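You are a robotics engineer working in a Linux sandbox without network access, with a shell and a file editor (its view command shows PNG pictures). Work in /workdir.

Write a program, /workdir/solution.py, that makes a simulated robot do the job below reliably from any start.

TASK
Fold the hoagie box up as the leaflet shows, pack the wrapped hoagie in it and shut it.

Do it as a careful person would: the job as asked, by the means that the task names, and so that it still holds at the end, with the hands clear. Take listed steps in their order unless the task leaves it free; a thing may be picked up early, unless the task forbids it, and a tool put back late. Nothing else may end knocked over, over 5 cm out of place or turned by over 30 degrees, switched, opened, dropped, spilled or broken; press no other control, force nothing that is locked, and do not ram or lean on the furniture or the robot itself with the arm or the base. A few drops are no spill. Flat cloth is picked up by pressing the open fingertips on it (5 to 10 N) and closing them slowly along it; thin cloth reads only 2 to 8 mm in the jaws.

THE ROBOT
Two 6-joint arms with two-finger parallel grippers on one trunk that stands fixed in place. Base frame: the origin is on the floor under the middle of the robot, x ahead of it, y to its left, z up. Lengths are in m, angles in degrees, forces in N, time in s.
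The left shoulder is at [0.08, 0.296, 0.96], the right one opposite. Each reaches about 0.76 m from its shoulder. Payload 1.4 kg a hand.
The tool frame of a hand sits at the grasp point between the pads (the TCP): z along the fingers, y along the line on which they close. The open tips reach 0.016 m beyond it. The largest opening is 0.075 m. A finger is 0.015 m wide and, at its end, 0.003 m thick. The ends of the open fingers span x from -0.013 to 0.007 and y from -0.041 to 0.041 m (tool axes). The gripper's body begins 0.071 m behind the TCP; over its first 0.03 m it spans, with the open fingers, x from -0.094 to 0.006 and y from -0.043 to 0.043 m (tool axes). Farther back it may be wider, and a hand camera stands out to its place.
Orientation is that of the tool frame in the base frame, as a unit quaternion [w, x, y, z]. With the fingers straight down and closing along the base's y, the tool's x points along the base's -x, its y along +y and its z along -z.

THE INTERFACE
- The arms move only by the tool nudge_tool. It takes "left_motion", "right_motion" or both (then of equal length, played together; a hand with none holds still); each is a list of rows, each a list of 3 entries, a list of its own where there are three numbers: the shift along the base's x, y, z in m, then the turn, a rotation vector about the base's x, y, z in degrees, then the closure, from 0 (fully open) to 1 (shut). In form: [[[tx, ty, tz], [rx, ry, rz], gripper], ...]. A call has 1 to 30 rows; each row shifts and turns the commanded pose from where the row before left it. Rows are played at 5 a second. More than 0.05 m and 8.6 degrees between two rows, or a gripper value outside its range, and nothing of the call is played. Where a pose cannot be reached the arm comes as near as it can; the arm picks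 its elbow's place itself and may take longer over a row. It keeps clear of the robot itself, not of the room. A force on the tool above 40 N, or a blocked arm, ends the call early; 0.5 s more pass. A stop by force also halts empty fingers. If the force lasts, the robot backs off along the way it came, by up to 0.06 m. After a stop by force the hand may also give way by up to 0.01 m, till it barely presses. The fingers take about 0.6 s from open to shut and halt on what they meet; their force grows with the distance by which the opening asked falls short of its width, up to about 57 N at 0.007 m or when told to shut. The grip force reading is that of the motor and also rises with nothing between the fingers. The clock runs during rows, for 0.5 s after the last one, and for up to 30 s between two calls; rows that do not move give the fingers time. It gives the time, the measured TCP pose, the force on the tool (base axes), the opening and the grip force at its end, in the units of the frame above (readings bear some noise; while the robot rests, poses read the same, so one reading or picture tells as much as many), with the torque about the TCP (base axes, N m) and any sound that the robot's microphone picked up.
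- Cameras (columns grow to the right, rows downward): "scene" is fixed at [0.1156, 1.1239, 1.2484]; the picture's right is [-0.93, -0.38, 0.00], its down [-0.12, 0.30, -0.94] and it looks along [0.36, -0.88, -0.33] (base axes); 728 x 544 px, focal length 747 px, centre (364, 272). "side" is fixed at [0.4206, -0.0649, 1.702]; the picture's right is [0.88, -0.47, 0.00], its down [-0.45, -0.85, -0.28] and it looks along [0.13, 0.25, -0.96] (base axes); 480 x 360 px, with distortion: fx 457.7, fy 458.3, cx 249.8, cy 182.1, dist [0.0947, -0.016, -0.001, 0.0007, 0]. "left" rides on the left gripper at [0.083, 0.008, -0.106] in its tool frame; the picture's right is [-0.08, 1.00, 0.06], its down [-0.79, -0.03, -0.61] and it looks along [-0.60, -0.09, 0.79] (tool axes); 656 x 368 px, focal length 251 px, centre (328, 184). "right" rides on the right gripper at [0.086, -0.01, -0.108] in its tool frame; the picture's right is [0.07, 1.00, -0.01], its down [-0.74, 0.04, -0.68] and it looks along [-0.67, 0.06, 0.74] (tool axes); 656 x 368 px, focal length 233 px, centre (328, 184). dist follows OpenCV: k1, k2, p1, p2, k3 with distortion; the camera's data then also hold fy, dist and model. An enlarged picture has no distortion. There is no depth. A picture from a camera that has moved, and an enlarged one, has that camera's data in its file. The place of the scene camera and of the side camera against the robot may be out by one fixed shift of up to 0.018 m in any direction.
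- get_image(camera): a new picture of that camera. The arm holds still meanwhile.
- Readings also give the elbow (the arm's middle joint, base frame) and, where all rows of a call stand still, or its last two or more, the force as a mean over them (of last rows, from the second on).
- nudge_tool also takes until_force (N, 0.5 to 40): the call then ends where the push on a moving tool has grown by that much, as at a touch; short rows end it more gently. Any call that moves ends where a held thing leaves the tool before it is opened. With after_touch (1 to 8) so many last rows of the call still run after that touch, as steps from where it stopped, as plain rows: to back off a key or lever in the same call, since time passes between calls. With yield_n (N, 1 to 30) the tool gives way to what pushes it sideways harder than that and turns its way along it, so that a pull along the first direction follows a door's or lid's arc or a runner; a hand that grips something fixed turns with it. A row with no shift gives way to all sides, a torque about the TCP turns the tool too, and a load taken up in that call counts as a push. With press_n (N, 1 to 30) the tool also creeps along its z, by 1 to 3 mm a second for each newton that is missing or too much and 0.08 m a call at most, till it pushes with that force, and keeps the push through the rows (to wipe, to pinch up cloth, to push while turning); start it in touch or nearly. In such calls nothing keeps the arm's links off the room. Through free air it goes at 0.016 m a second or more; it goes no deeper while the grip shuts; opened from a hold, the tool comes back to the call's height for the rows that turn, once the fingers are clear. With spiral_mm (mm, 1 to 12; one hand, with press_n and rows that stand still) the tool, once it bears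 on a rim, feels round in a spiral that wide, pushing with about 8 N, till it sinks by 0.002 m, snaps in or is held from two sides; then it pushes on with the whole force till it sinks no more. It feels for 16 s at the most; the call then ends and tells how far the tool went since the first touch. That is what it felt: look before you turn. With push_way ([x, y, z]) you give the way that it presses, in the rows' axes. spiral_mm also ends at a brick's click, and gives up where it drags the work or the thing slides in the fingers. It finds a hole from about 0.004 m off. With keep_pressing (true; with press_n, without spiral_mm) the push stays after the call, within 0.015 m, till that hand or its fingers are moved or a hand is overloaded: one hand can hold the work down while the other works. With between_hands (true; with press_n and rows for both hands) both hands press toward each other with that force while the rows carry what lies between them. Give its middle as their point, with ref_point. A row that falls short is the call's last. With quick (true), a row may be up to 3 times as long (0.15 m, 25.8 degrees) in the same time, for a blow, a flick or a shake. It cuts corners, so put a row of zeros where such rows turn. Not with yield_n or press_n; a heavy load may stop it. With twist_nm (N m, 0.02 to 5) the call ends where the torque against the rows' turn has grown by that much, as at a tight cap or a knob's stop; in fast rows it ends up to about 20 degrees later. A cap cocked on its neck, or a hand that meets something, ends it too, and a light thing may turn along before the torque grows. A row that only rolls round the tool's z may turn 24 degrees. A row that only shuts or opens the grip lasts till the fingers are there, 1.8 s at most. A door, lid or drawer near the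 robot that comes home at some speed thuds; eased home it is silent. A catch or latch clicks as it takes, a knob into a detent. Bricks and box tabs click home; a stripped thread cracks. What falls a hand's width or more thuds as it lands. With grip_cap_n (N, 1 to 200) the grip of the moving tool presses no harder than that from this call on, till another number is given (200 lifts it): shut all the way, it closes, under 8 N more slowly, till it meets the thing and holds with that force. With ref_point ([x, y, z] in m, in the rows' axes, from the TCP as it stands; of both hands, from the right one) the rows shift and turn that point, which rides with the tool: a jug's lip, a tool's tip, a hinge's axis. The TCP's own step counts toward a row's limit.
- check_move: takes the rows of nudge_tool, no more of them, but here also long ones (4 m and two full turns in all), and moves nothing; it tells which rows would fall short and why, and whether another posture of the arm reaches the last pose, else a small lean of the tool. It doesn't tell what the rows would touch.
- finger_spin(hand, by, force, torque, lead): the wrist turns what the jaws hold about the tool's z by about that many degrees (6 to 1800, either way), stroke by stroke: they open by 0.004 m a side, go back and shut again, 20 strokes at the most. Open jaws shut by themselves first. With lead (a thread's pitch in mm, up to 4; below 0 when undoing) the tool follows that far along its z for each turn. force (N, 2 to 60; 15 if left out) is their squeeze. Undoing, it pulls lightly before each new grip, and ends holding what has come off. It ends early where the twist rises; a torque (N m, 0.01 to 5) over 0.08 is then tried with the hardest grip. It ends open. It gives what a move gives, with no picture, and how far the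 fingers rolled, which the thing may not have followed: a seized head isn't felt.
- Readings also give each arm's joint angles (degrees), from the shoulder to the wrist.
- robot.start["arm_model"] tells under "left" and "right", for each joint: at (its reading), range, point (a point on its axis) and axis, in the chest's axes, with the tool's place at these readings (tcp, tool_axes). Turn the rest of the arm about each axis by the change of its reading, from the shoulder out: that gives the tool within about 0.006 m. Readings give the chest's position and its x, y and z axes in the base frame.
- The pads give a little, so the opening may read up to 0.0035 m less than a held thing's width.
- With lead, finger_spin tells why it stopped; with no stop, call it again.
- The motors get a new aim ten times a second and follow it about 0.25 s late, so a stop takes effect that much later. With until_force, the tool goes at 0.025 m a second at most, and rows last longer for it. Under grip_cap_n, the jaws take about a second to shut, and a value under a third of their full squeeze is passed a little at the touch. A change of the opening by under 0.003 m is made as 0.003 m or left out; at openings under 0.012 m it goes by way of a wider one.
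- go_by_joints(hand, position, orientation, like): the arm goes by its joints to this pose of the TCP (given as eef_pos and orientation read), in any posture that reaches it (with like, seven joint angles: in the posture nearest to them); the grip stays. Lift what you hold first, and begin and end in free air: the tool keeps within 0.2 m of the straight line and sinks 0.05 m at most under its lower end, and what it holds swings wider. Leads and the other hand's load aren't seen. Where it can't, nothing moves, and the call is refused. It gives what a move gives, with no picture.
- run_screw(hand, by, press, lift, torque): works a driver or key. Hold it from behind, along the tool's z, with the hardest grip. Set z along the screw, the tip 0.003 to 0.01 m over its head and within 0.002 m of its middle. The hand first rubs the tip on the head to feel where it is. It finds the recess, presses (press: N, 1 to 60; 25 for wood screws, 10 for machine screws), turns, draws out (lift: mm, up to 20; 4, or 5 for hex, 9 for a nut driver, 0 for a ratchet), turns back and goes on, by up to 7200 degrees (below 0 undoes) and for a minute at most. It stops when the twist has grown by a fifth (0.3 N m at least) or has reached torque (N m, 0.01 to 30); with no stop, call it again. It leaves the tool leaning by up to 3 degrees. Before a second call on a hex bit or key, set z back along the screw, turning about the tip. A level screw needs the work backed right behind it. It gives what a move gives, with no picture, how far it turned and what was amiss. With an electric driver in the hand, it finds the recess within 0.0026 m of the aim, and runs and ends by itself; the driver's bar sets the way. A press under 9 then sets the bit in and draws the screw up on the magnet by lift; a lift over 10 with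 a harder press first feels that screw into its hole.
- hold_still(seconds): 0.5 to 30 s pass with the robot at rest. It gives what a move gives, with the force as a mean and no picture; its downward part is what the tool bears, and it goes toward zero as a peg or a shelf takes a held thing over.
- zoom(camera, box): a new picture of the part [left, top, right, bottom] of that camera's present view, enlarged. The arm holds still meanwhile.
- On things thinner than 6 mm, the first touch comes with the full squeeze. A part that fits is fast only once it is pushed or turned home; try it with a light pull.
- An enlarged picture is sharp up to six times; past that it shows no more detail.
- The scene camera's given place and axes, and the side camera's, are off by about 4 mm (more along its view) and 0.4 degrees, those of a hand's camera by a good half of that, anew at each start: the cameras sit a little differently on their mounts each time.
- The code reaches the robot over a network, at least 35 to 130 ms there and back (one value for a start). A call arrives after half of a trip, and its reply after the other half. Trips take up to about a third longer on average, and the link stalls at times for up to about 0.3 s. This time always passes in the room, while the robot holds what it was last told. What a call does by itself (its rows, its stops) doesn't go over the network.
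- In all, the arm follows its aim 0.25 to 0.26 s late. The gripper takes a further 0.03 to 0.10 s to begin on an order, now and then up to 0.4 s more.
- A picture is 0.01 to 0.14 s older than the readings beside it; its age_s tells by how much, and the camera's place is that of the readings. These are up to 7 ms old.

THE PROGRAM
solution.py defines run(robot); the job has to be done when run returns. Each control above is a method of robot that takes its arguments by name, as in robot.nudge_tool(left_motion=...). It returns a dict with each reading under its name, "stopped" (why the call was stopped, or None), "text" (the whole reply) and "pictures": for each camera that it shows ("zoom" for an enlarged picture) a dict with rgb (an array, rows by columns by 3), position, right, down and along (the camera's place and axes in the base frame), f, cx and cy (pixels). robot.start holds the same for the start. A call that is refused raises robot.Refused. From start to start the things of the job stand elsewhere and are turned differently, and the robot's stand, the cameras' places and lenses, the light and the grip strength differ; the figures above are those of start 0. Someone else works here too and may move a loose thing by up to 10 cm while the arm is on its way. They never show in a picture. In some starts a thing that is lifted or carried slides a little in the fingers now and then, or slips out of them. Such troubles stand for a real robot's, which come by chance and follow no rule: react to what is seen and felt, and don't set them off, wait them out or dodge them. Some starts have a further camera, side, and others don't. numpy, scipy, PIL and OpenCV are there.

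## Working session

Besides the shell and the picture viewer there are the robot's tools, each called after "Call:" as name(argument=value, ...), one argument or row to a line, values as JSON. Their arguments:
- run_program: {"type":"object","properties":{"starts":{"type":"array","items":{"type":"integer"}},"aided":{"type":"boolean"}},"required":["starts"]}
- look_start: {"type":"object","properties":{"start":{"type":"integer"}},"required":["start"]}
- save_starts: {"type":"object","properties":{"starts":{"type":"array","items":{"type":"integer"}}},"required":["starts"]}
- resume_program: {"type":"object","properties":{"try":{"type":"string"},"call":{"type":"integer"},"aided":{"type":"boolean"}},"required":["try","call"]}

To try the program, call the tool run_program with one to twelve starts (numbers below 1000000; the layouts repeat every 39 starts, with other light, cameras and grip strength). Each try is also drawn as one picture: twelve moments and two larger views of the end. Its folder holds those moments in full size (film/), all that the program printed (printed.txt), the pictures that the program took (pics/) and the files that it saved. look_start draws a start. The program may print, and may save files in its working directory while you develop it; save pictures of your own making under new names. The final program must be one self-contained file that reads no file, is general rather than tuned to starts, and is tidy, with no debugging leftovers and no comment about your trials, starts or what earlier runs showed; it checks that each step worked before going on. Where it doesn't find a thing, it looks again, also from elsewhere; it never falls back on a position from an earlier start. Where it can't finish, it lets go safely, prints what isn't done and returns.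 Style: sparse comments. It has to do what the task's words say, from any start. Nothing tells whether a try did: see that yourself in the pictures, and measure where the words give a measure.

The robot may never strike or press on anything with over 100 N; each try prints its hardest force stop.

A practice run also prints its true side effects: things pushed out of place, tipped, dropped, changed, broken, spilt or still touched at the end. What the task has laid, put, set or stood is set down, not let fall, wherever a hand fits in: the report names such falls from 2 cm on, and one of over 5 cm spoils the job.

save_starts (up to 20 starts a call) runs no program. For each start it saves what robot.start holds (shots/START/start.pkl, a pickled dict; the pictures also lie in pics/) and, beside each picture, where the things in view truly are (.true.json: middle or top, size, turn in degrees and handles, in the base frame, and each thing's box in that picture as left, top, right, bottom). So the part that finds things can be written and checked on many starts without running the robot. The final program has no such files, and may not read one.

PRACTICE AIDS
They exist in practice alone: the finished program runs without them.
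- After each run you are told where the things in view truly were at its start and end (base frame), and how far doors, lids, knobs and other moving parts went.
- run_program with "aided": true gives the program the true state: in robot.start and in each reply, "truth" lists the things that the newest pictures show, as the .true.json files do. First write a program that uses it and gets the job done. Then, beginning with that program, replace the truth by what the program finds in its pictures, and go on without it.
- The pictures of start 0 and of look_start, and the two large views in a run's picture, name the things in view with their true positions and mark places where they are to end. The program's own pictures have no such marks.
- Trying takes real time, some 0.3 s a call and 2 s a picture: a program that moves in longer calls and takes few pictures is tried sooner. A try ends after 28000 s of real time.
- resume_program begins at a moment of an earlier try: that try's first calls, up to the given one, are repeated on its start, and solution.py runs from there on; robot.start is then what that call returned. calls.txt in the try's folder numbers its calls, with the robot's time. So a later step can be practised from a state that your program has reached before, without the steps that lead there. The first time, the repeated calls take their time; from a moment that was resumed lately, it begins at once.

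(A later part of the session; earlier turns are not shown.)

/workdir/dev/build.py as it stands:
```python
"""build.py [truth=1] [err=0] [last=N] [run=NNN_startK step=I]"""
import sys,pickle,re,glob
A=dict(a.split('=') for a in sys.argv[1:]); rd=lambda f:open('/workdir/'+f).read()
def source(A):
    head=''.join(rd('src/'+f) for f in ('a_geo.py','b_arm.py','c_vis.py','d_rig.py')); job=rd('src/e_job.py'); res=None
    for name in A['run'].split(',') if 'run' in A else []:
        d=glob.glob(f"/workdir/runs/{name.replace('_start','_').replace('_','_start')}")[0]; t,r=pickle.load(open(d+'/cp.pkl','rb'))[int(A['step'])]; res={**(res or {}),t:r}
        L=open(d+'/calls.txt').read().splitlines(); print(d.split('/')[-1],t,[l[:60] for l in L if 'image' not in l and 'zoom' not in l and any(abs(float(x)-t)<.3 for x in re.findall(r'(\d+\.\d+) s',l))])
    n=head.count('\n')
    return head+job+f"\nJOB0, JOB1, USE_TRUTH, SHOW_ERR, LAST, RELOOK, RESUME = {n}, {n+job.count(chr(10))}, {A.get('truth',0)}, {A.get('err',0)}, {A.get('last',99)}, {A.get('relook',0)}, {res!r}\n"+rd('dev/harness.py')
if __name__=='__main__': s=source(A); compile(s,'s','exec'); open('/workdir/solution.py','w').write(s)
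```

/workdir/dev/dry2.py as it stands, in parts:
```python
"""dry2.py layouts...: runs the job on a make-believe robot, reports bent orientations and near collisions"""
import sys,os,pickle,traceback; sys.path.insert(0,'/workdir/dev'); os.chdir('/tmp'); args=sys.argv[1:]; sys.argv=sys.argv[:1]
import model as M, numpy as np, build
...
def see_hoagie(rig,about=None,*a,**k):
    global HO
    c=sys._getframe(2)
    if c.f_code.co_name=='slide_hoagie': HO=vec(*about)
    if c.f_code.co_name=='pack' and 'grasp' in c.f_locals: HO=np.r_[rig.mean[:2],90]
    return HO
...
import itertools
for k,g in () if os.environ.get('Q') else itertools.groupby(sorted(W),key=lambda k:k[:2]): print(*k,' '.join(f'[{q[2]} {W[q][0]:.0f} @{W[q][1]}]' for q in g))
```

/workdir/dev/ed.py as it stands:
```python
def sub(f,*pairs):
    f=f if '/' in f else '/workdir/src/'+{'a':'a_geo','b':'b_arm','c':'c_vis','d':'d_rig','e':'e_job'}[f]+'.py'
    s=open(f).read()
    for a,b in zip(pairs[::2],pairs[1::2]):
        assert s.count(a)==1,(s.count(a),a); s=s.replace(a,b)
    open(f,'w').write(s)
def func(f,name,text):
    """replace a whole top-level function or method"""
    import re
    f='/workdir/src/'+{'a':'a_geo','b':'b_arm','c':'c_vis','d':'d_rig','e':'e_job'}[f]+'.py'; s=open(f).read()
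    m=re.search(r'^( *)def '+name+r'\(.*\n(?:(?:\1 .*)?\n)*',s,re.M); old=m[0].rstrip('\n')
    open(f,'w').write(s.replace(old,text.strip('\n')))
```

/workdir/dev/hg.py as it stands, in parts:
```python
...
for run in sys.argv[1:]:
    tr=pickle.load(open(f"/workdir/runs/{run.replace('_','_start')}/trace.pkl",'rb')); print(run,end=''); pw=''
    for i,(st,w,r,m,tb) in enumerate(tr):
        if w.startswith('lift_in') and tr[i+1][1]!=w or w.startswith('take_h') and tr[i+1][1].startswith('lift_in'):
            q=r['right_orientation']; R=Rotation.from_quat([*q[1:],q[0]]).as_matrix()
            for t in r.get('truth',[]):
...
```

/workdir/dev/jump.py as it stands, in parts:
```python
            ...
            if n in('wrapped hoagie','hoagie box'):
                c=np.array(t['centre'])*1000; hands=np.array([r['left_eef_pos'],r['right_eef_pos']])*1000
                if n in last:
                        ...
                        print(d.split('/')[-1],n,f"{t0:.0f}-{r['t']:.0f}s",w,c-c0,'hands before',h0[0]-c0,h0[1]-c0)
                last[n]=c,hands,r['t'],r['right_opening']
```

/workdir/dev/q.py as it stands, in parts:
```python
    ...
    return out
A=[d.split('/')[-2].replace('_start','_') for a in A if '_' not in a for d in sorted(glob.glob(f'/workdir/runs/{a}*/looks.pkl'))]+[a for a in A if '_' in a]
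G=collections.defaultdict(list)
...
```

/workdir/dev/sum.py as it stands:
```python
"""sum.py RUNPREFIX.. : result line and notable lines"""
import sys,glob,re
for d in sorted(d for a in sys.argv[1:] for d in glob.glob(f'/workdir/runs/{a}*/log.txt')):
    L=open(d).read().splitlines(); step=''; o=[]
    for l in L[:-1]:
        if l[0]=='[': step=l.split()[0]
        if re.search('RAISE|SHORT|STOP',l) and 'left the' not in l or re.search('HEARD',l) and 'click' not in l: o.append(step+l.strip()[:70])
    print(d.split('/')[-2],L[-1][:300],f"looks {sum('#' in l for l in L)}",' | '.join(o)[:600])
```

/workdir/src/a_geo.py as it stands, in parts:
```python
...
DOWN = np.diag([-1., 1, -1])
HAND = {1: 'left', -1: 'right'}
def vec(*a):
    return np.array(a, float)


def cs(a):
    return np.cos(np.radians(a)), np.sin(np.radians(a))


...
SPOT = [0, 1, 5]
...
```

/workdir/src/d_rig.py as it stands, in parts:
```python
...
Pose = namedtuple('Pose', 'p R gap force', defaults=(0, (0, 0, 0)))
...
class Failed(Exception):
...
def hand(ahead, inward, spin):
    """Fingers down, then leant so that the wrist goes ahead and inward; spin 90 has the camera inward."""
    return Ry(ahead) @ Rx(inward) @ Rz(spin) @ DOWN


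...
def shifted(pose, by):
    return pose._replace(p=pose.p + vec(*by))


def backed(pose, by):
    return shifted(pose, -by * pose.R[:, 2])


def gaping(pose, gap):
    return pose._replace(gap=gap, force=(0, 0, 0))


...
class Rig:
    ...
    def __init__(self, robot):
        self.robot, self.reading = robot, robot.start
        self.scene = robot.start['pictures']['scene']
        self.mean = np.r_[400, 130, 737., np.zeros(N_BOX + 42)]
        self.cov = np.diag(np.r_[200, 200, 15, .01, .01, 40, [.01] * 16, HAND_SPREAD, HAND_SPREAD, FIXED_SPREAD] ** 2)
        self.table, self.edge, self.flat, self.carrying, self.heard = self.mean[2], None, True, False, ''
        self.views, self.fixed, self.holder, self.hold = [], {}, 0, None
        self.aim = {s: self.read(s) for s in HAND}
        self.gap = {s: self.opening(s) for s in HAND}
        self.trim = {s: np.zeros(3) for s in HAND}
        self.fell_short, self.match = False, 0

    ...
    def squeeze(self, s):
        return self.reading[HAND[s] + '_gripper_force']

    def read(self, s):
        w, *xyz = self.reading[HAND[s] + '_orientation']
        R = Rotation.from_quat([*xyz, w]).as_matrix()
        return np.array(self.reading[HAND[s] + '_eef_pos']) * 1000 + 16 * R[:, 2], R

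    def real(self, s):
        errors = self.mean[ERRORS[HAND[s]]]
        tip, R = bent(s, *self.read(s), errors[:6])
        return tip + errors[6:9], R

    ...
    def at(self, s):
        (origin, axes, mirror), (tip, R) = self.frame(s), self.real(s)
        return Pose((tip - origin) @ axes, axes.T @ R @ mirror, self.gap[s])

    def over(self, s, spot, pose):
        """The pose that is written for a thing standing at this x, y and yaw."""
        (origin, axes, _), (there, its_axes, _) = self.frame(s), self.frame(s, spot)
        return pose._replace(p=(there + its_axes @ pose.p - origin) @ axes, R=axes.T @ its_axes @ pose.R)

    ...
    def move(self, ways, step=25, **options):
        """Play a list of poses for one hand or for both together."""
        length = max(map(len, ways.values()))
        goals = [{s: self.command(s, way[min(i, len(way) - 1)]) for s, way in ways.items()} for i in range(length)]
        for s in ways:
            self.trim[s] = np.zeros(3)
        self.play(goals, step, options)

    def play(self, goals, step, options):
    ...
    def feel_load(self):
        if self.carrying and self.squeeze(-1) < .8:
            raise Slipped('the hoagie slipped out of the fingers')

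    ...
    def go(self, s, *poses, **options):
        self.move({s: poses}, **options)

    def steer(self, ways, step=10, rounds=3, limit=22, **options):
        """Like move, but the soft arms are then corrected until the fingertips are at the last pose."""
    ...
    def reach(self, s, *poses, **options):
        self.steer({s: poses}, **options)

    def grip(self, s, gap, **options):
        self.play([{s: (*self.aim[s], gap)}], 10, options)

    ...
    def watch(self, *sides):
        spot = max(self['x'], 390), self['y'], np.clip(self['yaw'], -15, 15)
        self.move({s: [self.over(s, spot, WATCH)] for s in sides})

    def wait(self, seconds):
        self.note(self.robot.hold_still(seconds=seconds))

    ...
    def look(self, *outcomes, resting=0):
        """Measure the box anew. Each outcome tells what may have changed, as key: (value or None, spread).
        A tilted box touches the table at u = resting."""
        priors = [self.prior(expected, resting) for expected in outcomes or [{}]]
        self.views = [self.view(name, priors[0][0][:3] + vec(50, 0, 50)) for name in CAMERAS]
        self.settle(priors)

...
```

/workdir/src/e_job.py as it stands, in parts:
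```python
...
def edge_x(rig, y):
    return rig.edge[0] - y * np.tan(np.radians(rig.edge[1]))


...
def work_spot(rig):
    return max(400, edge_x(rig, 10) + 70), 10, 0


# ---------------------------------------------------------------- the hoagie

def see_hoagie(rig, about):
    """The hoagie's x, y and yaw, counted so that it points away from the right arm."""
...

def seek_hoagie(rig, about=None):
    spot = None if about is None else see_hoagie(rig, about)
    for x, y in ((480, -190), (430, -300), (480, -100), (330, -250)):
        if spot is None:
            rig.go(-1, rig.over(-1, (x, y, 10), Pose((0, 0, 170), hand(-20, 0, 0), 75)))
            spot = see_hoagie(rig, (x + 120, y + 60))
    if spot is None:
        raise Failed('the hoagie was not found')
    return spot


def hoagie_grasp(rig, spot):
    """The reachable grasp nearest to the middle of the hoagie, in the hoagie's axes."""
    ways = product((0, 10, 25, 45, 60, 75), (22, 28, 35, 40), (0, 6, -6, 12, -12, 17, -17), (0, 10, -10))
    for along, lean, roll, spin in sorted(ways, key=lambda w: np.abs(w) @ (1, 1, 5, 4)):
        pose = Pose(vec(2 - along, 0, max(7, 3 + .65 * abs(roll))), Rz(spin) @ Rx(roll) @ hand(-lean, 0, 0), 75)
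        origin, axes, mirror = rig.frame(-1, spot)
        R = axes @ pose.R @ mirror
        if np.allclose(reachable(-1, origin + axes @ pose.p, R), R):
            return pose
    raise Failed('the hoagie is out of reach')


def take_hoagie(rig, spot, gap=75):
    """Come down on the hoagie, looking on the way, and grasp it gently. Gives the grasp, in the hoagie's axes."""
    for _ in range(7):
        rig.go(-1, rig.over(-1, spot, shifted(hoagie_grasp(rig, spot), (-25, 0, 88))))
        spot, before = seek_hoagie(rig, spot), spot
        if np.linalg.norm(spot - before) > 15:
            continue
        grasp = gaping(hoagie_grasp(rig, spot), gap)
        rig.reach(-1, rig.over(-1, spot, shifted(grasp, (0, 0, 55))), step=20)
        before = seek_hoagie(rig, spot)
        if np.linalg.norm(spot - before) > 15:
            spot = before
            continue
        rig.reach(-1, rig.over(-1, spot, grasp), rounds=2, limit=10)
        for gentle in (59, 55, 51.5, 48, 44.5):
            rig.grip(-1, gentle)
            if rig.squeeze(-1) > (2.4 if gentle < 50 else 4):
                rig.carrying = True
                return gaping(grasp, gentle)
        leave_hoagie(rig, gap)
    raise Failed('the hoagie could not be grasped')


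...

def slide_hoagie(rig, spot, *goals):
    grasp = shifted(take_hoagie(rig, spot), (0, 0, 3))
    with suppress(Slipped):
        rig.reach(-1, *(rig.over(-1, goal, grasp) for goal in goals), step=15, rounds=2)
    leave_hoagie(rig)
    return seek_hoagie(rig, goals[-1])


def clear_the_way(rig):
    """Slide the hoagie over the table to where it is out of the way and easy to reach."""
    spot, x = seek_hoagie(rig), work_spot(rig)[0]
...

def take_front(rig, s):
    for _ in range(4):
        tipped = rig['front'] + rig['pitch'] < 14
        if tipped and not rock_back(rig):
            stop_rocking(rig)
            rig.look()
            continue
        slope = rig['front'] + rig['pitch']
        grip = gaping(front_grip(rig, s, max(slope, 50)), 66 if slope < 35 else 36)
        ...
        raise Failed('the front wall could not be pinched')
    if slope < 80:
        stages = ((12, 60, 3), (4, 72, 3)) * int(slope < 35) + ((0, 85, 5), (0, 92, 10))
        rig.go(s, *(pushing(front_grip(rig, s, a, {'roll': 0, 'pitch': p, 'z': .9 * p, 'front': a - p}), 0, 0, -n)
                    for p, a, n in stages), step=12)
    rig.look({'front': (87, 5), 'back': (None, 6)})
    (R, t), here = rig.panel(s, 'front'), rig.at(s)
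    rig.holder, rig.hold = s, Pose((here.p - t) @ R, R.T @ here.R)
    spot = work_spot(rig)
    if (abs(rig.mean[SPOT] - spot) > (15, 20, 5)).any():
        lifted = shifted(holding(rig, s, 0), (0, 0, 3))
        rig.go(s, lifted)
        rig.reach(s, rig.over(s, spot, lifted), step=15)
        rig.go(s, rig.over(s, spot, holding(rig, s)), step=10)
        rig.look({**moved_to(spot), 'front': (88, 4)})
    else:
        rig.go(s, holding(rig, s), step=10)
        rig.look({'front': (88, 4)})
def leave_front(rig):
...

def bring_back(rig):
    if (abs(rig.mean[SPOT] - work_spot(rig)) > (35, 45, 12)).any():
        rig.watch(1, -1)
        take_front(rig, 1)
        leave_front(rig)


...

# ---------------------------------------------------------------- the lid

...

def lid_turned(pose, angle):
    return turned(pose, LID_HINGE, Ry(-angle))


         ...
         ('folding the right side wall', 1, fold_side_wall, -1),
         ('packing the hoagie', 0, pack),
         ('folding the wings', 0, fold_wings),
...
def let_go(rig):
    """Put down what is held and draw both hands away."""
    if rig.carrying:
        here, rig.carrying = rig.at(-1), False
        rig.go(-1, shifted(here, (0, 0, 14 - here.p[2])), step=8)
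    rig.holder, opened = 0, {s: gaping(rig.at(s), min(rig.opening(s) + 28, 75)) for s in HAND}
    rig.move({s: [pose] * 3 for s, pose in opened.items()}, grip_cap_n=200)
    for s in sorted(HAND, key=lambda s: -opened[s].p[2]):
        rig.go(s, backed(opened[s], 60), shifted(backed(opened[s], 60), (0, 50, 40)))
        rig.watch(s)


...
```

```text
truly, parts that move: hoagie box left front ear turns from 90 (shut) to 0 (open) degrees: -0 at the start, -0 to 148.5 on the way, 89.5 at the end; hoagie box front wall turns from 90 (shut) to 0 (open) degrees: -0 at the start, -7.1 to 108.1 on the way, 89.3 at the end; hoagie box left outer wall turns from 90 (shut) to 0 (open) degrees: -0 at the start, -4.5 to 90.4 on the way, 89.6 at the end; hoagie box left wall top turns from 90 (shut) to 0 (open) degrees: 0 at the start, -2.1 to 87.1 on the way, 80.6 at the end; hoagie box left inner wall turns from 90 (shut) to 0 (open) degrees: 0 at the start, 0 to 110.4 on the way, 98.6 at the end; hoagie box left back ear turns from 90 (shut) to 0 (open) degrees: 0 at the start, -77.2 to 142.5 on the way, 89.5 at the end; hoagie box back wall turns from 90 (shut) to 0 (open) degrees: -0 at the start, -0.9 to 160.7 on the way, 91.1 at the end; hoagie box right front ear turns from 90 (shut) to 0 (open) degrees: -0 at the start, -0 to 146.9 on the way, 89.5 at the end

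start 224: the program ran to its end; ended at 866 s after 918 calls; force stops 0; side effects: none; picture: runs/104_start224/film.png
truly, at the start (base frame, m): hoagie box middle [0.304, 0.204, 0.745], turned -89.0 degrees; wrapped hoagie middle [0.553, -0.054, 0.766], turned 15.0 degrees; hoagie box inside top [0.308, 0.204, 0.746], turned -89.0 degrees; hoagie box left outer wall middle [0.3, 0.35, 0.745], turned to -0.0 degrees (shut 90.0, open 0.0); hoagie box left wall top middle [0.299, 0.384, 0.745], turned to 0.0 degrees (shut 90.0, open 0.0); hoagie box left inner wall middle [0.299, 0.417, 0.745], turned to 0.0 degrees (shut 90.0, open 0.0); hoagie box left back ear middle [0.382, 0.341, 0.745], turned to 0.0 degrees (shut 90.0, open 0.0); hoagie box left front ear middle [0.219, 0.337, 0.745], turned to -0.0 degrees (shut 90.0, open 0.0); hoagie box left lid wing middle [0.465, 0.334, 0.745], turned to 0.0 degrees (shut 90.0, open 0.0); hoagie box back wall middle [0.387, 0.205, 0.745], turned to -0.0 degrees (shut 90.0, open 0.0); hoagie box front wall middle [0.221, 0.202, 0.745], turned to -0.0 degrees (shut 90.0, open 0.0); hoagie box lid middle [0.468, 0.207, 0.745], turned to -0.0 degrees (shut 90.0, open 0.0); hoagie box tuck flap middle [0.546, 0.209, 0.745], turned to -0.0 degrees (shut 90.0, open 0.0); hoagie box right back ear middle [0.388, 0.07, 0.745], turned to 0.0 degrees (shut 90.0, open 0.0); hoagie box right outer wall middle [0.307, 0.057, 0.745], turned to 0.0 degrees (shut 90.0, open 0.0); hoagie box right front ear middle [0.225, 0.066, 0.745], turned to -0.0 degrees (shut 90.0, open 0.0)
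truly, at the end (base frame, m): hoagie box middle [0.415, 0.132, 0.745], turned -95.0 degrees; wrapped hoagie middle [0.397, -0.042, 0.8], turned -75.0 degrees; hoagie box inside top [0.419, 0.132, 0.746], turned -95.0 degrees; hoagie box left lid wing middle [0.488, 0.254, 0.856], turned to 1.8 degrees (shut 90.0, open 0.0); hoagie box left wall top middle [0.424, 0.245, 0.807], turned to 80.6 degrees (shut 90.0, open 0.0); hoagie box left outer wall middle [0.424, 0.248, 0.776], turned to 89.6 degrees (shut 90.0, open 0.0); hoagie box left front ear middle [0.394, 0.247, 0.774], turned to 89.5 degrees (shut 90.0, open 0.0); hoagie box left inner wall middle [0.424, 0.241, 0.777], turned to 98.6 degrees (shut 90.0, open 0.0); hoagie box left back ear middle [0.453, 0.242, 0.774], turned to 89.5 degrees (shut 90.0, open 0.0); hoagie box lid middle [0.479, 0.127, 0.856], turned to -13.5 degrees (shut 90.0, open 0.0); hoagie box front wall middle [0.362, 0.136, 0.775], turned to 89.4 degrees (shut 90.0, open 0.0); hoagie box tuck flap middle [0.496, 0.126, 0.931], turned to -0.0 degrees (shut 90.0, open 0.0); hoagie box back wall middle [0.467, 0.128, 0.776], turned to 90.4 degrees (shut 90.0, open 0.0); hoagie box right lid wing middle [0.469, 0.001, 0.856], turned to -0.8 degrees (shut 90.0, open 0.0); hoagie box right wall top middle [0.406, 0.02, 0.807], turned to 80.7 degrees (shut 90.0, open 0.0); hoagie box right front ear middle [0.377, 0.022, 0.774], turned to 89.5 degrees (shut 90.0, open 0.0)
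truly, parts that move: hoagie box left outer wall turns from 90 (shut) to 0 (open) degrees: -0 at the start, -6.9 to 90.2 on the way, 89.6 at the end; hoagie box left wall top turns from 90 (shut) to 0 (open) degrees: 0 at the start, -0.9 to 95.2 on the way, 80.6 at the end; hoagie box left inner wall turns from 90 (shut) to 0 (open) degrees: 0 at the start, 0 to 110.3 on the way, 98.6 at the end; hoagie box left back ear turns from 90 (shut) to 0 (open) degrees: 0 at the start, -76.7 to 140.4 on the way, 89.5 at the end; hoagie box left front ear turns from 90 (shut) to 0 (open) degrees: -0 at the start, -0 to 147.2 on the way, 89.5 at the end; hoagie box left lid wing turns from 90 (shut) to 0 (open) degrees: 0 at the start, -12.6 to 50 on the way, 1.8 at the end; hoagie box back wall turns from 90 (shut) to 0 (open) degrees: -0 at the start, -0.4 to 160.5 on the way, 90.4 at the end; hoagie box front wall turns from 90 (shut) to 0 (open) degrees: -0 at the start, -5.9 to 107.7 on the way, 89.4 at the end
```

```bash
cd /workdir && python dev/sum.py 104 | cut -c1-400
```

```text
104_start195 ALL DONE 717s looks 53 
104_start197 ALL DONE 967s looks 90 [10]SHORT take_front:379 left   15 (row 15: the arm would meet the other a | [10]SHORT take_front:380 left  ow 1 (row 1: the arm would meet the other a | [10]SHORT take_front:379 left   15 (row 15: the arm would meet the other a | [10]SHORT take_front:380 left  ow 1 (row 1: the arm would meet the other a
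104_start199 ALL DONE 745s looks 53 
104_start203 ALL DONE 715s looks 57 
104_start207 ALL DONE 777s looks 67 [10]RAISE lift_in:619 the hoagie slipped out of the fingers
104_start210 ALL DONE 941s looks 77 [1]RAISE slide_hoagie:128 the hoagie slipped out of the fingers | [1]RAISE slide_hoagie:128 the hoagie slipped out of the fingers | [10]SHORT take_front:379 left   16 (row 16: the arm would meet the other a | [10]SHORT take_front:380 left  ow 1 (row 1: the arm would meet the other a | [10]RAISE lift_in:622 the hoagie slipped out of the fingers
104_start213 ALL DONE 843s looks 74 [10]RAISE lift_in:619 the hoagie slipped out of the fingers | [10]RAISE lift_in:619 the hoagie slipped out of the fingers | [10]RAISE lift_in:621 the hoagie slipped out of the fingers
104_start216 ALL DONE 792s looks 60 [10]RAISE lift_in:619 the hoagie slipped out of the fingers
104_start217 ALL DONE 763s looks 63 [10]RAISE lift_in:617 the hoagie slipped out of the fingers | [10]RAISE lift_in:617 the hoagie slipped out of the fingers
104_start218 ALL DONE 891s looks 86 [1]RAISE slide_hoagie:128 the hoagie slipped out of the fingers | [10]RAISE lift_in:617 the hoagie slipped out of the fingers
104_start221 ALL DONE 825s looks 65 [1]RAISE slide_hoagie:128 the hoagie slipped out of the fingers | [1]RAISE slide_hoagie:128 the hoagie slipped out of the fingers | [3]STOP take_front:370 stopped in row 7 (right hand): the force on the to | [3]RAISE take_front:370 stopped in row 7 (right hand): the force on the t
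104_start224 FAILED [10] the hoagie was not found 866s looks 103 [10]RAISE pack:651 the hoagie could not be put in the box | [10]RAISE lift_in:622 the hoagie slipped out of the fingers | [10]RAISE seek_hoagie:80 the hoagie was not found | [10]RAISE seek_hoagie:80 the hoagie was not found
```

```bash
cd /workdir && cat > dev/hd.py <<'E'
"""hd.py RUN [t0 t1]: hoagie handling in detail: opening/force, hoagie (true) in tool axes, its tilt, its height, size"""
import sys,pickle,numpy as np
from scipy.spatial.transform import Rotation
run=sys.argv[1]; t0,t1=(map(float,sys.argv[2:4]) if len(sys.argv)>2 else (0,9999))
tr=pickle.load(open(f"/workdir/runs/{run.replace('_','_start')}/trace.pkl",'rb')); z0=None
for i,(st,w,r,m,tb) in enumerate(tr):
    h=[t for t in r.get('truth',[]) if t['name']=='wrapped hoagie']
    if h and z0 is None: z0=h[0]['centre'][2]
    if st in(1,10) and t0<=r['t']<=t1 and (r['right_opening']<.0535 or len(sys.argv)>4) and w.split(':')[0] in('take_hoagie','slide_hoagie','lift_in','pack','leave_hoagie'):
        q=r['right_orientation']; R=Rotation.from_quat([*q[1:],q[0]]).as_matrix(); o=''
        if h:
            t=h[0]; d=1000*(np.array(t['centre'])-r['right_eef_pos']); a=np.cross(R[:,1],[0,0,1]); a/=np.linalg.norm(a)
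            o=f"along{d@a:.0f} side{d@R[:,1]:.0f} up{d[2]:.0f} tilt{t['tilt']} h{1000*(t['centre'][2]-z0):.0f} dyaw{(t['yaw']-np.degrees(np.arctan2(a[1],a[0]))+90)%180-90:.0f}"
        print(f"{r['t']:.0f} {w[:4]}{w.split(':')[1]} {r['right_opening']*1000:.0f}/{r['right_gripper_force']:.1f}{'S'*bool(r['stopped'])}",o)
E
python dev/hd.py 104_203; echo; python dev/hd.py 104_216; python - <<'E'
import pickle
tr=pickle.load(open("/workdir/runs/104_start216/trace.pkl",'rb'))
h=[t for x in tr for t in x[2].get('truth',[]) if t['name']=='wrapped hoagie']; print(h[0],h[-1])
E
```

```text
46 take111 50/1.9S along67 side1 up8 tilt0 h0 dyaw-2
46 take111 50/2.2 along67 side3 up6 tilt0 h0 dyaw-2
47 take111 48/3.5S along67 side2 up7 tilt0 h0 dyaw-2
48 take111 48/3.3 along67 side1 up8 tilt1 h0 dyaw-2
52 slid128 48/3.8 along75 side9 up14 tilt8 h1 dyaw5
52 slid128 48/3.8 along75 side11 up13 tilt7 h1 dyaw7
503 take111 51/0.8S along3 side3 up4 tilt0 h0 dyaw-3
504 take111 51/0.8 along3 side2 up4 tilt0 h0 dyaw-3
505 take111 48/3.2S along4 side3 up3 tilt0 h0 dyaw-3
506 take111 48/3.9 along3 side3 up3 tilt0 h0 dyaw-3
510 slid128 48/3.2 along2 side1 up8 tilt1 h0 dyaw-3
510 slid128 48/3.0 along4 side3 up7 tilt5 h6 dyaw-4
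524 take111 51/1.8 along3 side1 up2 tilt0 h0 dyaw-5
526 take111 48/2.0 along4 side1 up2 tilt0 h0 dyaw-4
527 take111 43/5.6 along4 side1 up2 tilt1 h0 dyaw-4
529 lift617 43/5.5 along3 side2 up1 tilt1 h80 dyaw-3
529 lift617 43/5.6 along5 side2 up0 tilt1 h90 dyaw-3
532 lift621 43/5.7 along8 side3 up0 tilt2 h90 dyaw-4
533 lift621 43/5.5 along7 side3 up-1 tilt2 h88 dyaw-3
534 lift622 43/5.1 along8 side4 up-0 tilt2 h40 dyaw-3
536 lift623 43/5.4 along8 side3 up0 tilt1 h9 dyaw-3
536 lift623 43/5.2 along8 side3 up0 tilt0 h3 dyaw-3
544 pack632 0/43.6 along28 side127 up-118 tilt0 h3 dyaw87

48 take111 52/1.2 along10 side1 up5 tilt0 h0 dyaw-2
49 take111 47/3.2 along10 side1 up5 tilt0 h0 dyaw-2
51 slid128 47/2.9 along6 side6 up8 tilt1 h0 dyaw-4
52 slid128 47/2.8 along5 side6 up7 tilt1 h0 dyaw-3
528 take111 51/0.6 along9 side6 up7 tilt0 h0 dyaw-2
528 take111 48/2.2S along9 side4 up7 tilt0 h0 dyaw-2
530 take111 48/2.7 along8 side3 up7 tilt0 h0 dyaw-2
533 slid128 48/2.9 along16 side-0 up8 tilt1 h0 dyaw-4
534 slid128 48/2.7 along14 side-0 up5 tilt3 h0 dyaw-3
548 take111 51/1.5 along9 side0 up6 tilt0 h0 dyaw-5
549 take111 48/2.9S along9 side1 up6 tilt0 h0 dyaw-4
550 take111 48/3.1 along10 side1 up6 tilt0 h0 dyaw-3
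552 lift617 48/3.2 along9 side1 up0 tilt8 h77 dyaw-2
553 lift617 48/3.8 along5 side0 up-13 tilt46 h77 dyaw-2
556 lift619 48/3.0 along10 side1 up-10 tilt6 h1 dyaw-3
557 lift619 48/3.4 along10 side0 up-6 tilt3 h0 dyaw-2
571 take111 50/1.2S along7 side0 up6 tilt0 h0 dyaw-4
572 take111 50/1.9 along9 side1 up6 tilt0 h0 dyaw-4
573 take111 48/2.4S along7 side0 up6 tilt0 h0 dyaw-4
574 take111 48/2.6 along6 side-0 up6 tilt0 h0 dyaw-4
576 lift617 48/3.8 along3 side0 up-17 tilt46 h61 dyaw-2
577 lift617 48/2.7 along-0 side0 up-23 tilt61 h61 dyaw-2
580 lift619 48/1.0 along-6 side33 up-29 tilt0 h-5 dyaw-4
581 lift619 48/0.1 along-7 side41 up-24 tilt19 h-4 dyaw-3
594 take111 51/0.9 along3 side-0 up-1 tilt0 h-3 dyaw-3
594 take111 47/2.4 along3 side-0 up-1 tilt0 h-3 dyaw-3
595 take111 44/5.6S along3 side-0 up-1 tilt0 h-3 dyaw-3
596 take111 44/5.7 along3 side-0 up-1 tilt0 h-3 dyaw-3
598 lift617 44/5.2 along3 side0 up-2 tilt1 h76 dyaw-3
599 lift617 44/5.8 along3 side1 up-2 tilt1 h84 dyaw-3
602 lift621 44/5.0 along7 side4 up-2 tilt2 h84 dyaw-2
604 lift622 44/5.4 along9 side6 up-1 tilt2 h38 dyaw-2
604 lift622 44/5.9 along8 side5 up-1 tilt2 h32 dyaw-2
606 lift623 44/5.5 along8 side5 up-1 tilt2 h3 dyaw-2
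607 lift623 44/6.1 along7 side4 up-1 tilt1 h1 dyaw-2
614 pack632 0/38.7 along33 side140 up-117 tilt0 h0 dyaw90
{'name': 'wrapped hoagie', 'centre': [0.535, -0.188, 0.757], 'size': [0.18, 0.055, 0.045], 'yaw': -20.0, 'tilt': 0, 'foot_top_z': [0.734, 0.779]} {'name': 'wrapped hoagie', 'centre': [0.399, 0.003, 0.757], 'size': [0.18, 0.055, 0.045], 'yaw': 90.0, 'tilt': 0, 'foot_top_z': [0.734, 0.779]}
```

```bash
cd /workdir && cat > dev/hs.py <<'E'
"""hs.py GLOB..: one line per lift: grasp offset and the tilts afterwards"""
import sys,pickle,glob,numpy as np
from scipy.spatial.transform import Rotation
rows=[]
for d in sorted(sum((glob.glob(f'/workdir/runs/{a}*') for a in sys.argv[1:]),[])):
    tr=pickle.load(open(d+'/trace.pkl','rb'))
    def info(r):
        h=[t for t in r.get('truth',[]) if t['name']=='wrapped hoagie']
        if not h: return None
        q=r['right_orientation']; R=Rotation.from_quat([*q[1:],q[0]]).as_matrix(); t=h[0]; v=1000*(np.array(t['centre'])-r['right_eef_pos']); a=np.cross(R[:,1],[0,0,1]); a/=np.linalg.norm(a)
        return v@a,v[2],t['tilt']
    for i in range(len(tr)-1):
        if tr[i][1].startswith('take_h') and tr[i+1][1].startswith('lift_in') and info(tr[i][2]):
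            r=tr[i][2]; a,u,_=info(r); j=i+1; S=[]
            while tr[j][1].startswith('lift_in'):
                if info(tr[j][2]): S.append(info(tr[j][2]))
                j+=1
            m=max(S,key=lambda s:s[2])
            if len(S)>1: rows.append((a+.4*u,f"{d.split('/')[-1].replace('start','')} a{a:.0f} u{u:.0f} g{r['right_opening']*1000:.0f}/{r['right_gripper_force']:.0f} t{m[2]} da{m[0]-a:+.0f} du{m[1]-u:+.0f}"))
rows.sort()
for i in range(0,len(rows),2): print(' | '.join(f'{k:.0f}: {s}' for k,s in rows[i:i+2]))
E
python dev/hs.py 093 099 100_start17 100_start18[0479] 100_start19[23] 104
```

```text
-6: 104_210 a-6 u-0 g47/3 t8 da-0 du-10 | -4: 104_213 a-4 u-2 g48/4 t30 da-46 du-62
-3: 100_180 a-2 u-4 g48/4 t2 da-12 du-4 | -2: 104_210 a-2 u1 g44/5 t17 da-3 du-5
-2: 093_89 a-2 u0 g50/11 t2 da-9 du-3 | -0: 093_91 a-1 u3 g45/13 t8 da+2 du-17
0: 104_207 a2 u-4 g48/3 t56 da-8 du-22 | 1: 104_213 a2 u-3 g48/4 t43 da-2 du-20
1: 093_89 a1 u1 g47/4 t14 da-0 du-5 | 1: 093_88 a1 u0 g47/6 t10 da-1 du-3
2: 093_94 a1 u1 g48/5 t8 da+0 du-13 | 2: 104_207 a3 u-2 g47/3 t51 da-7 du-20
2: 100_184 a2 u1 g48/4 t2 da-5 du-4 | 2: 100_176 a3 u-1 g48/7 t2 da-6 du-4
2: 100_187 a3 u-1 g47/3 t9 da-1 du-6 | 3: 104_207 a3 u-1 g48/3 t53 da-9 du-22
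3: 104_207 a4 u-2 g45/5 t2 da-9 du-4 | 3: 104_195 a2 u2 g48/4 t7 da+1 du-4
3: 104_216 a3 u-1 g44/6 t2 da+3 du-2 | 5: 093_79 a3 u4 g49/2 t1 da+2 du-1
5: 100_193 a6 u-2 g48/4 t3 da-7 du-4 | 5: 104_203 a4 u2 g43/6 t2 da+4 du-2
6: 093_92 a6 u-1 g48/7 t2 da-5 du-3 | 6: 093_81 a6 u1 g46/2 t2 da-2 du-5
6: 104_217 a5 u3 g47/4 t6 da+1 du-3 | 7: 104_213 a6 u1 g48/3 t63 da-10 du-30
7: 093_83 a7 u2 g48/6 t2 da+2 du-2 | 7: 093_84 a6 u3 g47/4 t1 da-0 du+0
8: 093_87 a8 u1 g50/10 t5 da+1 du-2 | 8: 093_81 a8 u-0 g49/3 t13 da+0 du-18
8: 093_95 a7 u3 g49/13 t6 da+1 du-3 | 9: 104_210 a9 u0 g48/4 t46 da-4 du-16
9: 104_216 a6 u6 g48/3 t61 da-6 du-30 | 9: 104_199 a9 u1 g43/6 t4 da+2 du-2
10: 093_85 a9 u3 g49/3 t2 da-2 du-3 | 10: 104_210 a10 u1 g48/3 t47 da-10 du-18
10: 104_221 a9 u3 g47/3 t4 da+0 du-3 | 11: 104_197 a11 u0 g48/3 t50 da-15 du-21
11: 104_197 a11 u-1 g48/3 t43 da-4 du-12 | 11: 104_197 a11 u0 g48/3 t45 da-9 du-14
11: 104_197 a11 u-0 g48/3 t39 da-3 du-12 | 11: 093_81 a11 u-0 g50/13 t39 da-2 du-10
11: 099_175 a10 u3 g50/3 t2 da+2 du-3 | 11: 093_87 a11 u-0 g49/4 t54 da-7 du-17
12: 100_189 a12 u-1 g49/3 t4 da-3 du-4 | 12: 104_197 a12 u-1 g44/7 t2 da-4 du-2
12: 100_192 a12 u1 g50/3 t3 da+1 du-2 | 12: 104_216 a10 u6 g48/3 t46 da-5 du-19
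12: 104_218 a12 u2 g47/3 t51 da-7 du-22 | 12: 104_197 a13 u-1 g48/3 t44 da-4 du-14
12: 104_224 a13 u-1 g48/3 t49 da-6 du-17 | 13: 104_224 a13 u-0 g48/2 t47 da-4 du-17
13: 104_218 a12 u2 g46/3 t9 da-6 du-7 | 13: 104_218 a12 u2 g47/4 t44 da-4 du-13
13: 104_224 a13 u-0 g48/3 t57 da-7 du-24 | 13: 104_224 a14 u-0 g48/3 t50 da-6 du-19
14: 104_218 a13 u2 g46/3 t42 da-2 du-11 | 14: 104_224 a14 u-1 g48/3 t48 da-6 du-18
14: 104_218 a13 u2 g46/4 t43 da-2 du-14 | 14: 104_218 a13 u2 g46/4 t42 da-3 du-11
14: 104_224 a13 u1 g45/5 t13 da+0 du-3 | 14: 104_224 a13 u2 g48/2 t47 da-5 du-18
14: 104_224 a14 u-1 g48/3 t143 da-51 du-18 | 14: 104_224 a14 u1 g48/3 t45 da-4 du-15
14: 104_218 a13 u2 g46/4 t43 da-3 du-13 | 14: 104_224 a14 u0 g47/3 t44 da-4 du-14
14: 104_224 a14 u0 g48/3 t56 da-6 du-24 | 15: 104_218 a15 u-0 g47/3 t48 da-5 du-18
15: 104_224 a14 u2 g48/3 t45 da-3 du-16 | 15: 104_224 a15 u-0 g48/2 t56 da-7 du-23
15: 104_218 a14 u2 g47/3 t48 da-6 du-19
```

```bash
cd /workdir && for r in 213 217; do echo == $r; python dev/hd.py 104_$r 400 9999 | grep -v "take111 5" | sed 's/along/a/; s/side/s/; s/tilt/t/; s/dyaw/y/; s/up/u/' | head -34 | paste - - ; done; for r in 210 221; do echo == $r; python dev/hd.py 104_$r 0 400 | grep -v "take111 5" | sed 's/along/a/; s/side/s/; s/tilt/t/; s/dyaw/y/; s/up/u/' | head -12 | paste - - ; done
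```

```text
== 213
542 take111 47/3.3 a14 s2 u4 t0 h0 y-3	546 slid128 47/2.8 a20 s1 u4 t0 h0 y-4
546 slid128 47/2.7 a21 s2 u2 t4 h1 y-3	564 take111 48/3.3S a6 s1 u1 t1 h0 y-4
564 take111 48/3.2 a6 s2 u1 t2 h0 y-3	566 lift617 48/3.6 a-1 s1 u-22 t54 h61 y-2
567 lift617 48/2.5 a-3 s1 u-29 t63 h62 y-2	570 lift619 47/0.9 a-18 s29 u-34 t0 h-4 y-4
572 lift619 47/0.4 a-20 s36 u-30 t0 h-7 y-4	586 take111 48/3.4S a2 s2 u-3 t0 h-3 y-5
587 take111 48/3.5 a2 s2 u-3 t0 h-3 y-5	589 lift617 48/2.7 a2 s1 u-15 t20 h65 y-2
590 lift617 48/2.8 a-1 s2 u-23 t43 h67 y-2	592 lift619 48/0.0 a-13 s11 u-33 t2 h-5 y-6
608 take111 48/4.0S a-4 s3 u-2 t0 h-3 y-6	609 take111 48/3.7 a-4 s2 u-2 t0 h-3 y-6
611 lift617 48/3.1 a-3 s1 u-13 t10 h68 y-2	612 lift617 48/3.3 a-3 s1 u-17 t11 h74 y-2
614 lift621 48/0.0 a-50 s7 u-64 t30 h36 y-4	650 take111 48/3.6S a-18 s4 u28 t27 h33 y-6
651 take111 49/6.5 a-18 s4 u29 t27 h33 y-6	652 pack646 48/5.0 a-19 s3 u28 t27 h33 y-6
653 pack646 48/2.2S a-18 s3 u27 t27 h34 y-3	654 pack646 48/2.5 a-17 s2 u26 t27 h34 y-2
656 pack647 48/2.3 a-24 s2 u1 t10 h11 y-3	657 pack647 48/1.9 a-24 s2 u1 t9 h7 y-3
664 pack632 0/41.1 a22 s110 u-124 t0 h0 y82	
== 217
498 take111 47/3.3 a8 s1 u7 t0 h0 y-1	501 slid128 47/3.9 a16 s1 u7 t0 h0 y-1
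502 slid128 47/3.0 a16 s1 u5 t4 h1 y-1	517 take111 49/37.4 a8 s0 u3 t0 h0 y-3
519 lift617 52/0.1 a-6 s3 u-84 t0 h0 y-2	535 slid128 52/0.9 a6 s1 u0 t8 h1 y-1
536 slid128 52/0.8 a6 s1 u-1 t8 h1 y-1	553 lift617 52/0.1 a-6 s-33 u-82 t3 h0 y-1
566 take111 49/1.9 a5 s1 u3 t0 h0 y-3	567 take111 46/3.6S a6 s1 u3 t0 h0 y-3
568 take111 47/4.1 a5 s1 u3 t0 h0 y-3	570 lift617 46/3.4 a6 s1 u-0 t6 h78 y-1
571 lift617 46/3.4 a6 s0 u1 t6 h88 y-1	573 lift621 46/3.2 a7 s2 u-1 t6 h86 y-1
574 lift621 46/3.5 a8 s2 u-0 t6 h88 y-1	576 lift622 46/3.4 a9 s4 u-0 t6 h41 y-1
577 lift622 46/3.2 a9 s3 u-1 t5 h39 y-1	578 lift623 46/3.3 a8 s3 u-1 t5 h4 y-1
579 lift623 46/3.3 a8 s4 u-0 t5 h4 y-1	586 pack632 0/43.8 a23 s139 u-117 t0 h3 y-90
== 210
54 take111 47/2.2 a91 s-7 u-6 t2 h0 y-2	56 take111 44/4.9S a91 s-8 u-6 t2 h0 y-2
56 take111 44/5.3 a91 s-8 u-5 t3 h0 y-2	60 slid128 43/0.1 a175 s134 u-4 t0 h0 y-2
76 take111 49/4.1 a73 s-4 u-0 t0 h0 y-1	80 slid128 52/0.1 a144 s105 u0 t0 h0 y17
98 slid128 52/2.3 a66 s10 u-0 t5 h1 y9	98 slid128 52/2.0 a67 s12 u-0 t6 h1 y10
== 221
55 take111 47/2.8 a89 s3 u9 t0 h0 y0	59 slid128 49/0.1 a217 s145 u10 t0 h0 y16
80 take111 49/1.2S a86 s-2 u8 t0 h0 y-2	81 take111 47/3.2 a87 s1 u9 t0 h0 y-2
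84 slid128 46/0.0 a213 s144 u10 t0 h0 y17	102 take111 46/3.6 a72 s2 u7 t1 h0 y-1
105 slid128 46/4.0 a79 s17 u8 t4 h0 y11	106 slid128 46/4.5 a79 s18 u8 t4 h0 y12
```

```bash
cd /workdir && cp src/e_job.py dev/e_job_104.py && cp src/d_rig.py dev/d_rig_104.py && cat > /tmp/p4.py <<'E'
import sys; sys.path.insert(0,'/workdir/dev')
from ed import *
sub('d',"None, True, False, ''","None, True, (), ''",
"if self.carrying and self.squeeze(-1) < .8:","if any(self.squeeze(s) < .8 for s in self.carrying):")
sub('e',"""    return max(400, edge_x(rig, 10) + 70), 10, 0
""","""    return max(400, edge_x(rig, 10) + 70), 10, 0


def packing_spot(rig):
    return max(455, edge_x(rig, 20) + 175), 20, 0
""")
func('e','seek_hoagie','''
def seek_hoagie(rig, about=None):
    spot = None if about is None else see_hoagie(rig, about)
    for x, y, yaw in [(480, -200, 10), (430, -300, 10), (330, -250, 10), (rig['x'] - 100, -140, 80)] + [(480, -100, 10)] * rig.flat:
        if spot is None:
            rig.go(-1, rig.over(-1, (max(x, 330), y, yaw), Pose((0, 0, 170), hand(-20, 0, 0), 75)))
            spot = see_hoagie(rig, vec(x, y) + 130 * vec(*cs(yaw + 15)))
    if spot is None:
        raise Failed('the hoagie was not found')
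    return spot
''')
func('e','take_hoagie','''
def close_gently(rig, *sides):
    """The hoagie dents at about 6 N, so the jaws sink into it by only a few millimetres."""
    for gap in (57, 49):
        rig.play([{s: (*rig.aim[s], gap) for s in sides}], 10, {})
    rig.wait(.6)
    for s in sides:
        if rig.squeeze(s) < 1.8:
            rig.grip(s, 46)
            rig.wait(.6)
    rig.carrying = sides
    rig.feel_load()


def come_down_on_hoagie(rig, spot):
    """Put the right hand's open jaws around the hoagie, looking on the way. Gives the grasp, in the hoagie's axes."""
    for _ in range(7):
        rig.go(-1, rig.over(-1, spot, shifted(hoagie_grasp(rig, spot), (-25, 0, 88))))
        spot, before = seek_hoagie(rig, spot), spot
        if np.linalg.norm(spot - before) > 15:
            continue
        grasp = hoagie_grasp(rig, spot)
        rig.reach(-1, rig.over(-1, spot, shifted(grasp, (0, 0, 55))), step=20)
        spot, before = seek_hoagie(rig, spot), spot
        if np.linalg.norm(spot - before) < 15:
            rig.reach(-1, rig.over(-1, before, grasp), rounds=2, limit=10)
            return grasp
    raise Failed('the hoagie could not be grasped')
''')
func('e','leave_hoagie','''
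def leave_hoagie(rig, gap):
    here, rig.carrying = {s: gaping(rig.at(s), gap) for s in rig.carrying}, ()
    rig.move({s: [pose] * 2 for s, pose in here.items()})
    rig.move({s: [shifted(pose, (0, 0, 55)), backed(shifted(pose, (0, 0, 55)), 40)] for s, pose in here.items()})
''')
func('e','slide_hoagie','''
def slide_hoagie(rig, spot, *goals):
    grasp = shifted(come_down_on_hoagie(rig, spot), (0, 0, 3))
    with suppress(Slipped):
        close_gently(rig, -1)
        for goal in goals:
            rig.reach(-1, rig.over(-1, goal, gaping(grasp, rig.gap[-1])), step=15, rounds=2)
    leave_hoagie(rig, 72)
    return seek_hoagie(rig, rig.real(-1)[0])
''')
sub('e',"vec(2 - along, 0,","vec(8 - along, 0,","def take_front(rig, s):","def take_front(rig, s, place=work_spot):",
"""    spot = work_spot(rig)
    if (abs(rig.mean[SPOT] - spot) > (15, 20, 5)).any():""","""    carry_box(rig, place)


def carry_box(rig, place):
    s, spot = rig.holder, place(rig)
    if (abs(rig.mean[SPOT] - spot) > (15, 20, 5)).any():""",
"""         ('packing the hoagie', 0, pack),""","""         ('making room for the hoagie', 1, carry_box, packing_spot),
         ('packing the hoagie', 0, pack),""",
"""    if rig.carrying:
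        here, rig.carrying = rig.at(-1), False
        rig.go(-1, shifted(here, (0, 0, 14 - here.p[2])), step=8)
""","""    lower_load(rig)
    rig.carrying = ()
""")
s=open('/workdir/src/e_job.py').read()
a=s.index('def bring_back(rig):'); b=s.index('# ---------------------------------------------------------------- the lid')
s=s[:a]+'''END_GRASP = Pose(vec(-58, 0, 10), hand(-28, 0, 0))


def move_box(rig, place):
    rig.watch(1, -1)
    take_front(rig, 1, place)
    leave_front(rig)


def by_the_ends(rig, spot, up, gap=None):
    """The ways on which both hands come to the ends of a hoagie that is so far above this spot."""
    grasp = shifted(END_GRASP, (0, 0, up))
    return {s: [rig.over(s, spot + (0, 0, 90 + 90 * s), gaping(grasp, gap or rig.gap[s]))] for s in HAND}


def lower_load(rig):
    sides, rig.carrying = rig.carrying, ()
    here = {s: rig.at(s) for s in sides if rig.squeeze(s) > .8}
    if here:
        rig.move({s: [shifted(pose, (0, 0, 18 - pose.p[2]))] for s, pose in here.items()}, 8)
    rig.carrying = sides


def lift_in(rig, spot, inside):
    """One hand alone would have to grip too hard, so both lift the hoagie over the front wall."""
    gap, up, middle = 66 if inside else 74, 20 if inside else 82, rig.mean[SPOT] + (0, 0, 90)
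    rig.steer(by_the_ends(rig, spot, 68, gap), 25, 2)
    spot, before = see_hoagie(rig, spot), spot
    if spot is None or np.linalg.norm(spot - before) > 20:
        return
    rig.steer(by_the_ends(rig, spot, 42, gap), 15, 2)
    rig.steer(by_the_ends(rig, spot, 0, gap), 10, 2, 10)
    try:
        close_gently(rig, 1, -1)
        for place, height in (spot, up), (middle, up), (middle, up / 2), (middle, 3):
            rig.steer(by_the_ends(rig, place, height), 15, 2)
    except Slipped:
        lower_load(rig)
    leave_hoagie(rig, 64)


def pack(rig):
    """Slide the hoagie round to the front of the box and lift it in from there."""
    spot = seek_hoagie(rig)
    for attempt in range(10):
        u, v, _ = rig.over(1, spot, Pose(np.zeros(3), DOWN)).p
        x, y, yaw = rig.mean[SPOT]
        inside = abs(u) < 55 and abs(v) < 110
        if abs(u) < 30 and abs(v) < 11 + attempt:
            rig.watch(1, -1)
            rig.look()
            return
        if inside or -165 < u < -108 and abs(v) < 60 and abs(spot[2] - yaw - 90) < 14:
            lift_in(rig, spot, inside)
            rig.look()
            spot = see_hoagie(rig, rig.mean[SPOT])
            rig.watch(1)
            spot = seek_hoagie(rig, rig.real(-1)[0]) if spot is None else spot
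        elif x < packing_spot(rig)[0] - 22 or abs(y - 20) > 70 or abs(yaw) > 12:
            move_box(rig, packing_spot)
            spot = seek_hoagie(rig, spot)
        else:
            way = [(x + 60, y - 270, 45), (max(x - 120, edge_x(rig, y - 255) + 50), y - 255, 84), (x - 128, y - 130, 90), (x - 128, y, 90)]
            spot = slide_hoagie(rig, spot, *way[0 if u > 110 else 1 if u > -75 or v < -230 else 3:])
            rig.look()
    raise Failed('the hoagie could not be put in the box')


'''+s[b:]
s=s.replace('''def lid_turned(''','''def bring_back(rig):
    if not work_spot(rig)[0] - 35 < rig['x'] < 480 or abs(rig['y'] - 10) > 45 or abs(rig['yaw']) > 12:
        move_box(rig, work_spot)


def lid_turned(''')
open('/workdir/src/e_job.py','w').write(s)
sub('/workdir/dev/dry2.py',"if c.f_code.co_name=='slide_hoagie': HO=vec(*about)","if c.f_code.co_name=='slide_hoagie': HO=vec(*c.f_locals['goals'][-1])",
"if c.f_code.co_name=='pack' and 'grasp' in c.f_locals:","if sys._getframe(1).f_code.co_name=='pack':",
"if os.environ.get('Q') else itertools.groupby(sorted(W),","if os.environ.get('Q') else itertools.groupby(sorted(k for k in W if str(k[0]) in os.environ.get('S',str(k[0])).split(',')),")
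E
python /tmp/p4.py; python - <<'E'
import pickle
L=pickle.load(open('/workdir/dev/layouts.pkl','rb'))
print(sorted((round(L[n][0][0]),round(L[n][0][1]),n) for n in range(39)))
E
```

```text
[(163, 0, 29), (172, 0, 38), (190, 6, 21), (201, -6, 12), (213, 0, 33), (215, -4, 27), (229, -4, 7), (247, 6, 14), (250, 6, 19), (253, -4, 32), (253, 0, 16), (253, 0, 34), (253, 6, 31), (257, -6, 1), (263, 1, 28), (264, 0, 37), (266, 4, 3), (271, -4, 11), (272, 4, 36), (276, -7, 17), (278, 4, 5), (286, 1, 13), (287, 1, 24), (289, 6, 10), (294, 4, 23), (303, 4, 9), (304, 5, 26), (305, 5, 4), (306, -1, 2), (309, -4, 30), (311, -2, 25), (314, 5, 20), (318, 7, 8), (327, -2, 6), (338, -2, 22), (341, 7, 0), (359, 6, 18), (365, 2, 15), (380, 4, 35)]
```

```bash
cd /workdir && S=10,11,12 python dev/dry2.py 29 35 2>&1 | cut -c1-330
```

```text
29 time 500
35 time 514
10 carry_box:395 [L body/Lid 0 @35] [L body/T 0 @35] [L cam/lw 2 @35]
10 carry_box:396 [L body/Lid 0 @35] [L body/T 0 @35] [L cam/lw 2 @35]
11 close_gently:103 [hands 12 @29]
11 leave_hoagie:131 [hands 12 @35]
11 leave_hoagie:132 [hands 12 @29]
11 lift_in:638 [hands 12 @29]
11 lift_in:642 [hands 12 @29]
11 lift_in:643 [hands 12 @29]
11 lift_in:647 [hands 12 @29]
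```

```bash
cd /workdir && sed -n '/^def hand/,/^def /p' dev/model.py | head -20; grep -n "^[A-Z_]* *=" dev/model.py | cut -c1-260 | head; python - <<'E'
import sys; sys.path.insert(0,'/workdir/dev')
import model as M, numpy as np
from scipy.spatial import cKDTree
from scipy.spatial.transform import Rotation as Ro
D=np.diag([-1.,1,-1])
for lean in (28,32,35,38):
    R=Ro.from_euler('y',-lean,degrees=True).as_matrix()@D; H=M.hand(np.array([0,0,10.]),R,1-49/75)
    P=np.vstack(list(H.values()))
    low=P[P[:,2]<68]
    print(lean,{k:(round(v[:,0].max()),round(v[v[:,0].argmax(),2])) for k,v in H.items()},'below wall top: x ranges',sorted(set((low[:,0]//10*10).astype(int).tolist())),'halfwidth',abs(low[low[:,0]>-70][:,1]).max().round(),'min z',H['cam'][:,2].min().round())
E
```

```text
def hand(p,R,g):
    o=37.5*(1-g); T=lambda P:P@R.T+np.array(p,float)
    return {'f+':T(FING+[0,o,0]),'f-':T((FING+[0,o,0])*[1,-1,1]),'body':T(BODY),'cam':T(CAM)}
def arm(pts,s=8):
9:DOWN=np.diag([-1.,1,-1])
10:MIR=np.diag([1.,-1,1])
40:FING=_finger()
43:BODY=np.vstack([grid([-94,-43,-101],[6,43,-84]),grid([-94,-15,-125],[-74,15,-101]),cyl(-44,30,100,215)])
44:CAM=np.vstack([grid([-15,-5,-133],[75,5,-123]),grid([70,-15,-140],[104,15,-106])])
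54:PAN={'base':(None,None,None,[(-52.5,-115.7),(52.5,-115.7),(52.5,115.7),(-52.5,115.7)]),
28 {'f+': (52, 112), 'f-': (52, 112), 'body': (44, 128), 'cam': (-45, 126)} below wall top: x ranges [-150, -140, -130, -120, -40, -30, -20, -10, 0, 10] halfwidth 46.0 min z 55.0
32 {'f+': (45, 116), 'f-': (45, 116), 'body': (35, 131), 'cam': (-52, 122)} below wall top: x ranges [-160, -150, -140, -130, -120, -50, -40, -30, -20, -10, 0, 10] halfwidth 46.0 min z 45.0
35 {'f+': (39, 118), 'f-': (39, 118), 'body': (29, 133), 'cam': (-58, 119)} below wall top: x ranges [-170, -160, -150, -140, -130, -120, -50, -40, -30, -20, -10, 0] halfwidth 46.0 min z 37.0
38 {'f+': (33, 120), 'f-': (33, 120), 'body': (22, 134), 'cam': (-64, 116)} below wall top: x ranges [-170, -160, -150, -140, -130, -60, -50, -40, -30, -20, -10, 0] halfwidth 46.0 min z 30.0
```

```bash
cd /workdir && python - <<'E'
import sys; sys.path.insert(0,'/workdir/dev')
from ed import *
sub('e',"Pose(vec(-58, 0, 10), hand(-28, 0, 0))","Pose(vec(-56, 0, 10), hand(-33, 0, 0))")
E
S=11 python dev/dry2.py 8 2>&1 | cut -c1-250 && python dev/build.py truth=0 err=1
```

```text
8 time 519
```

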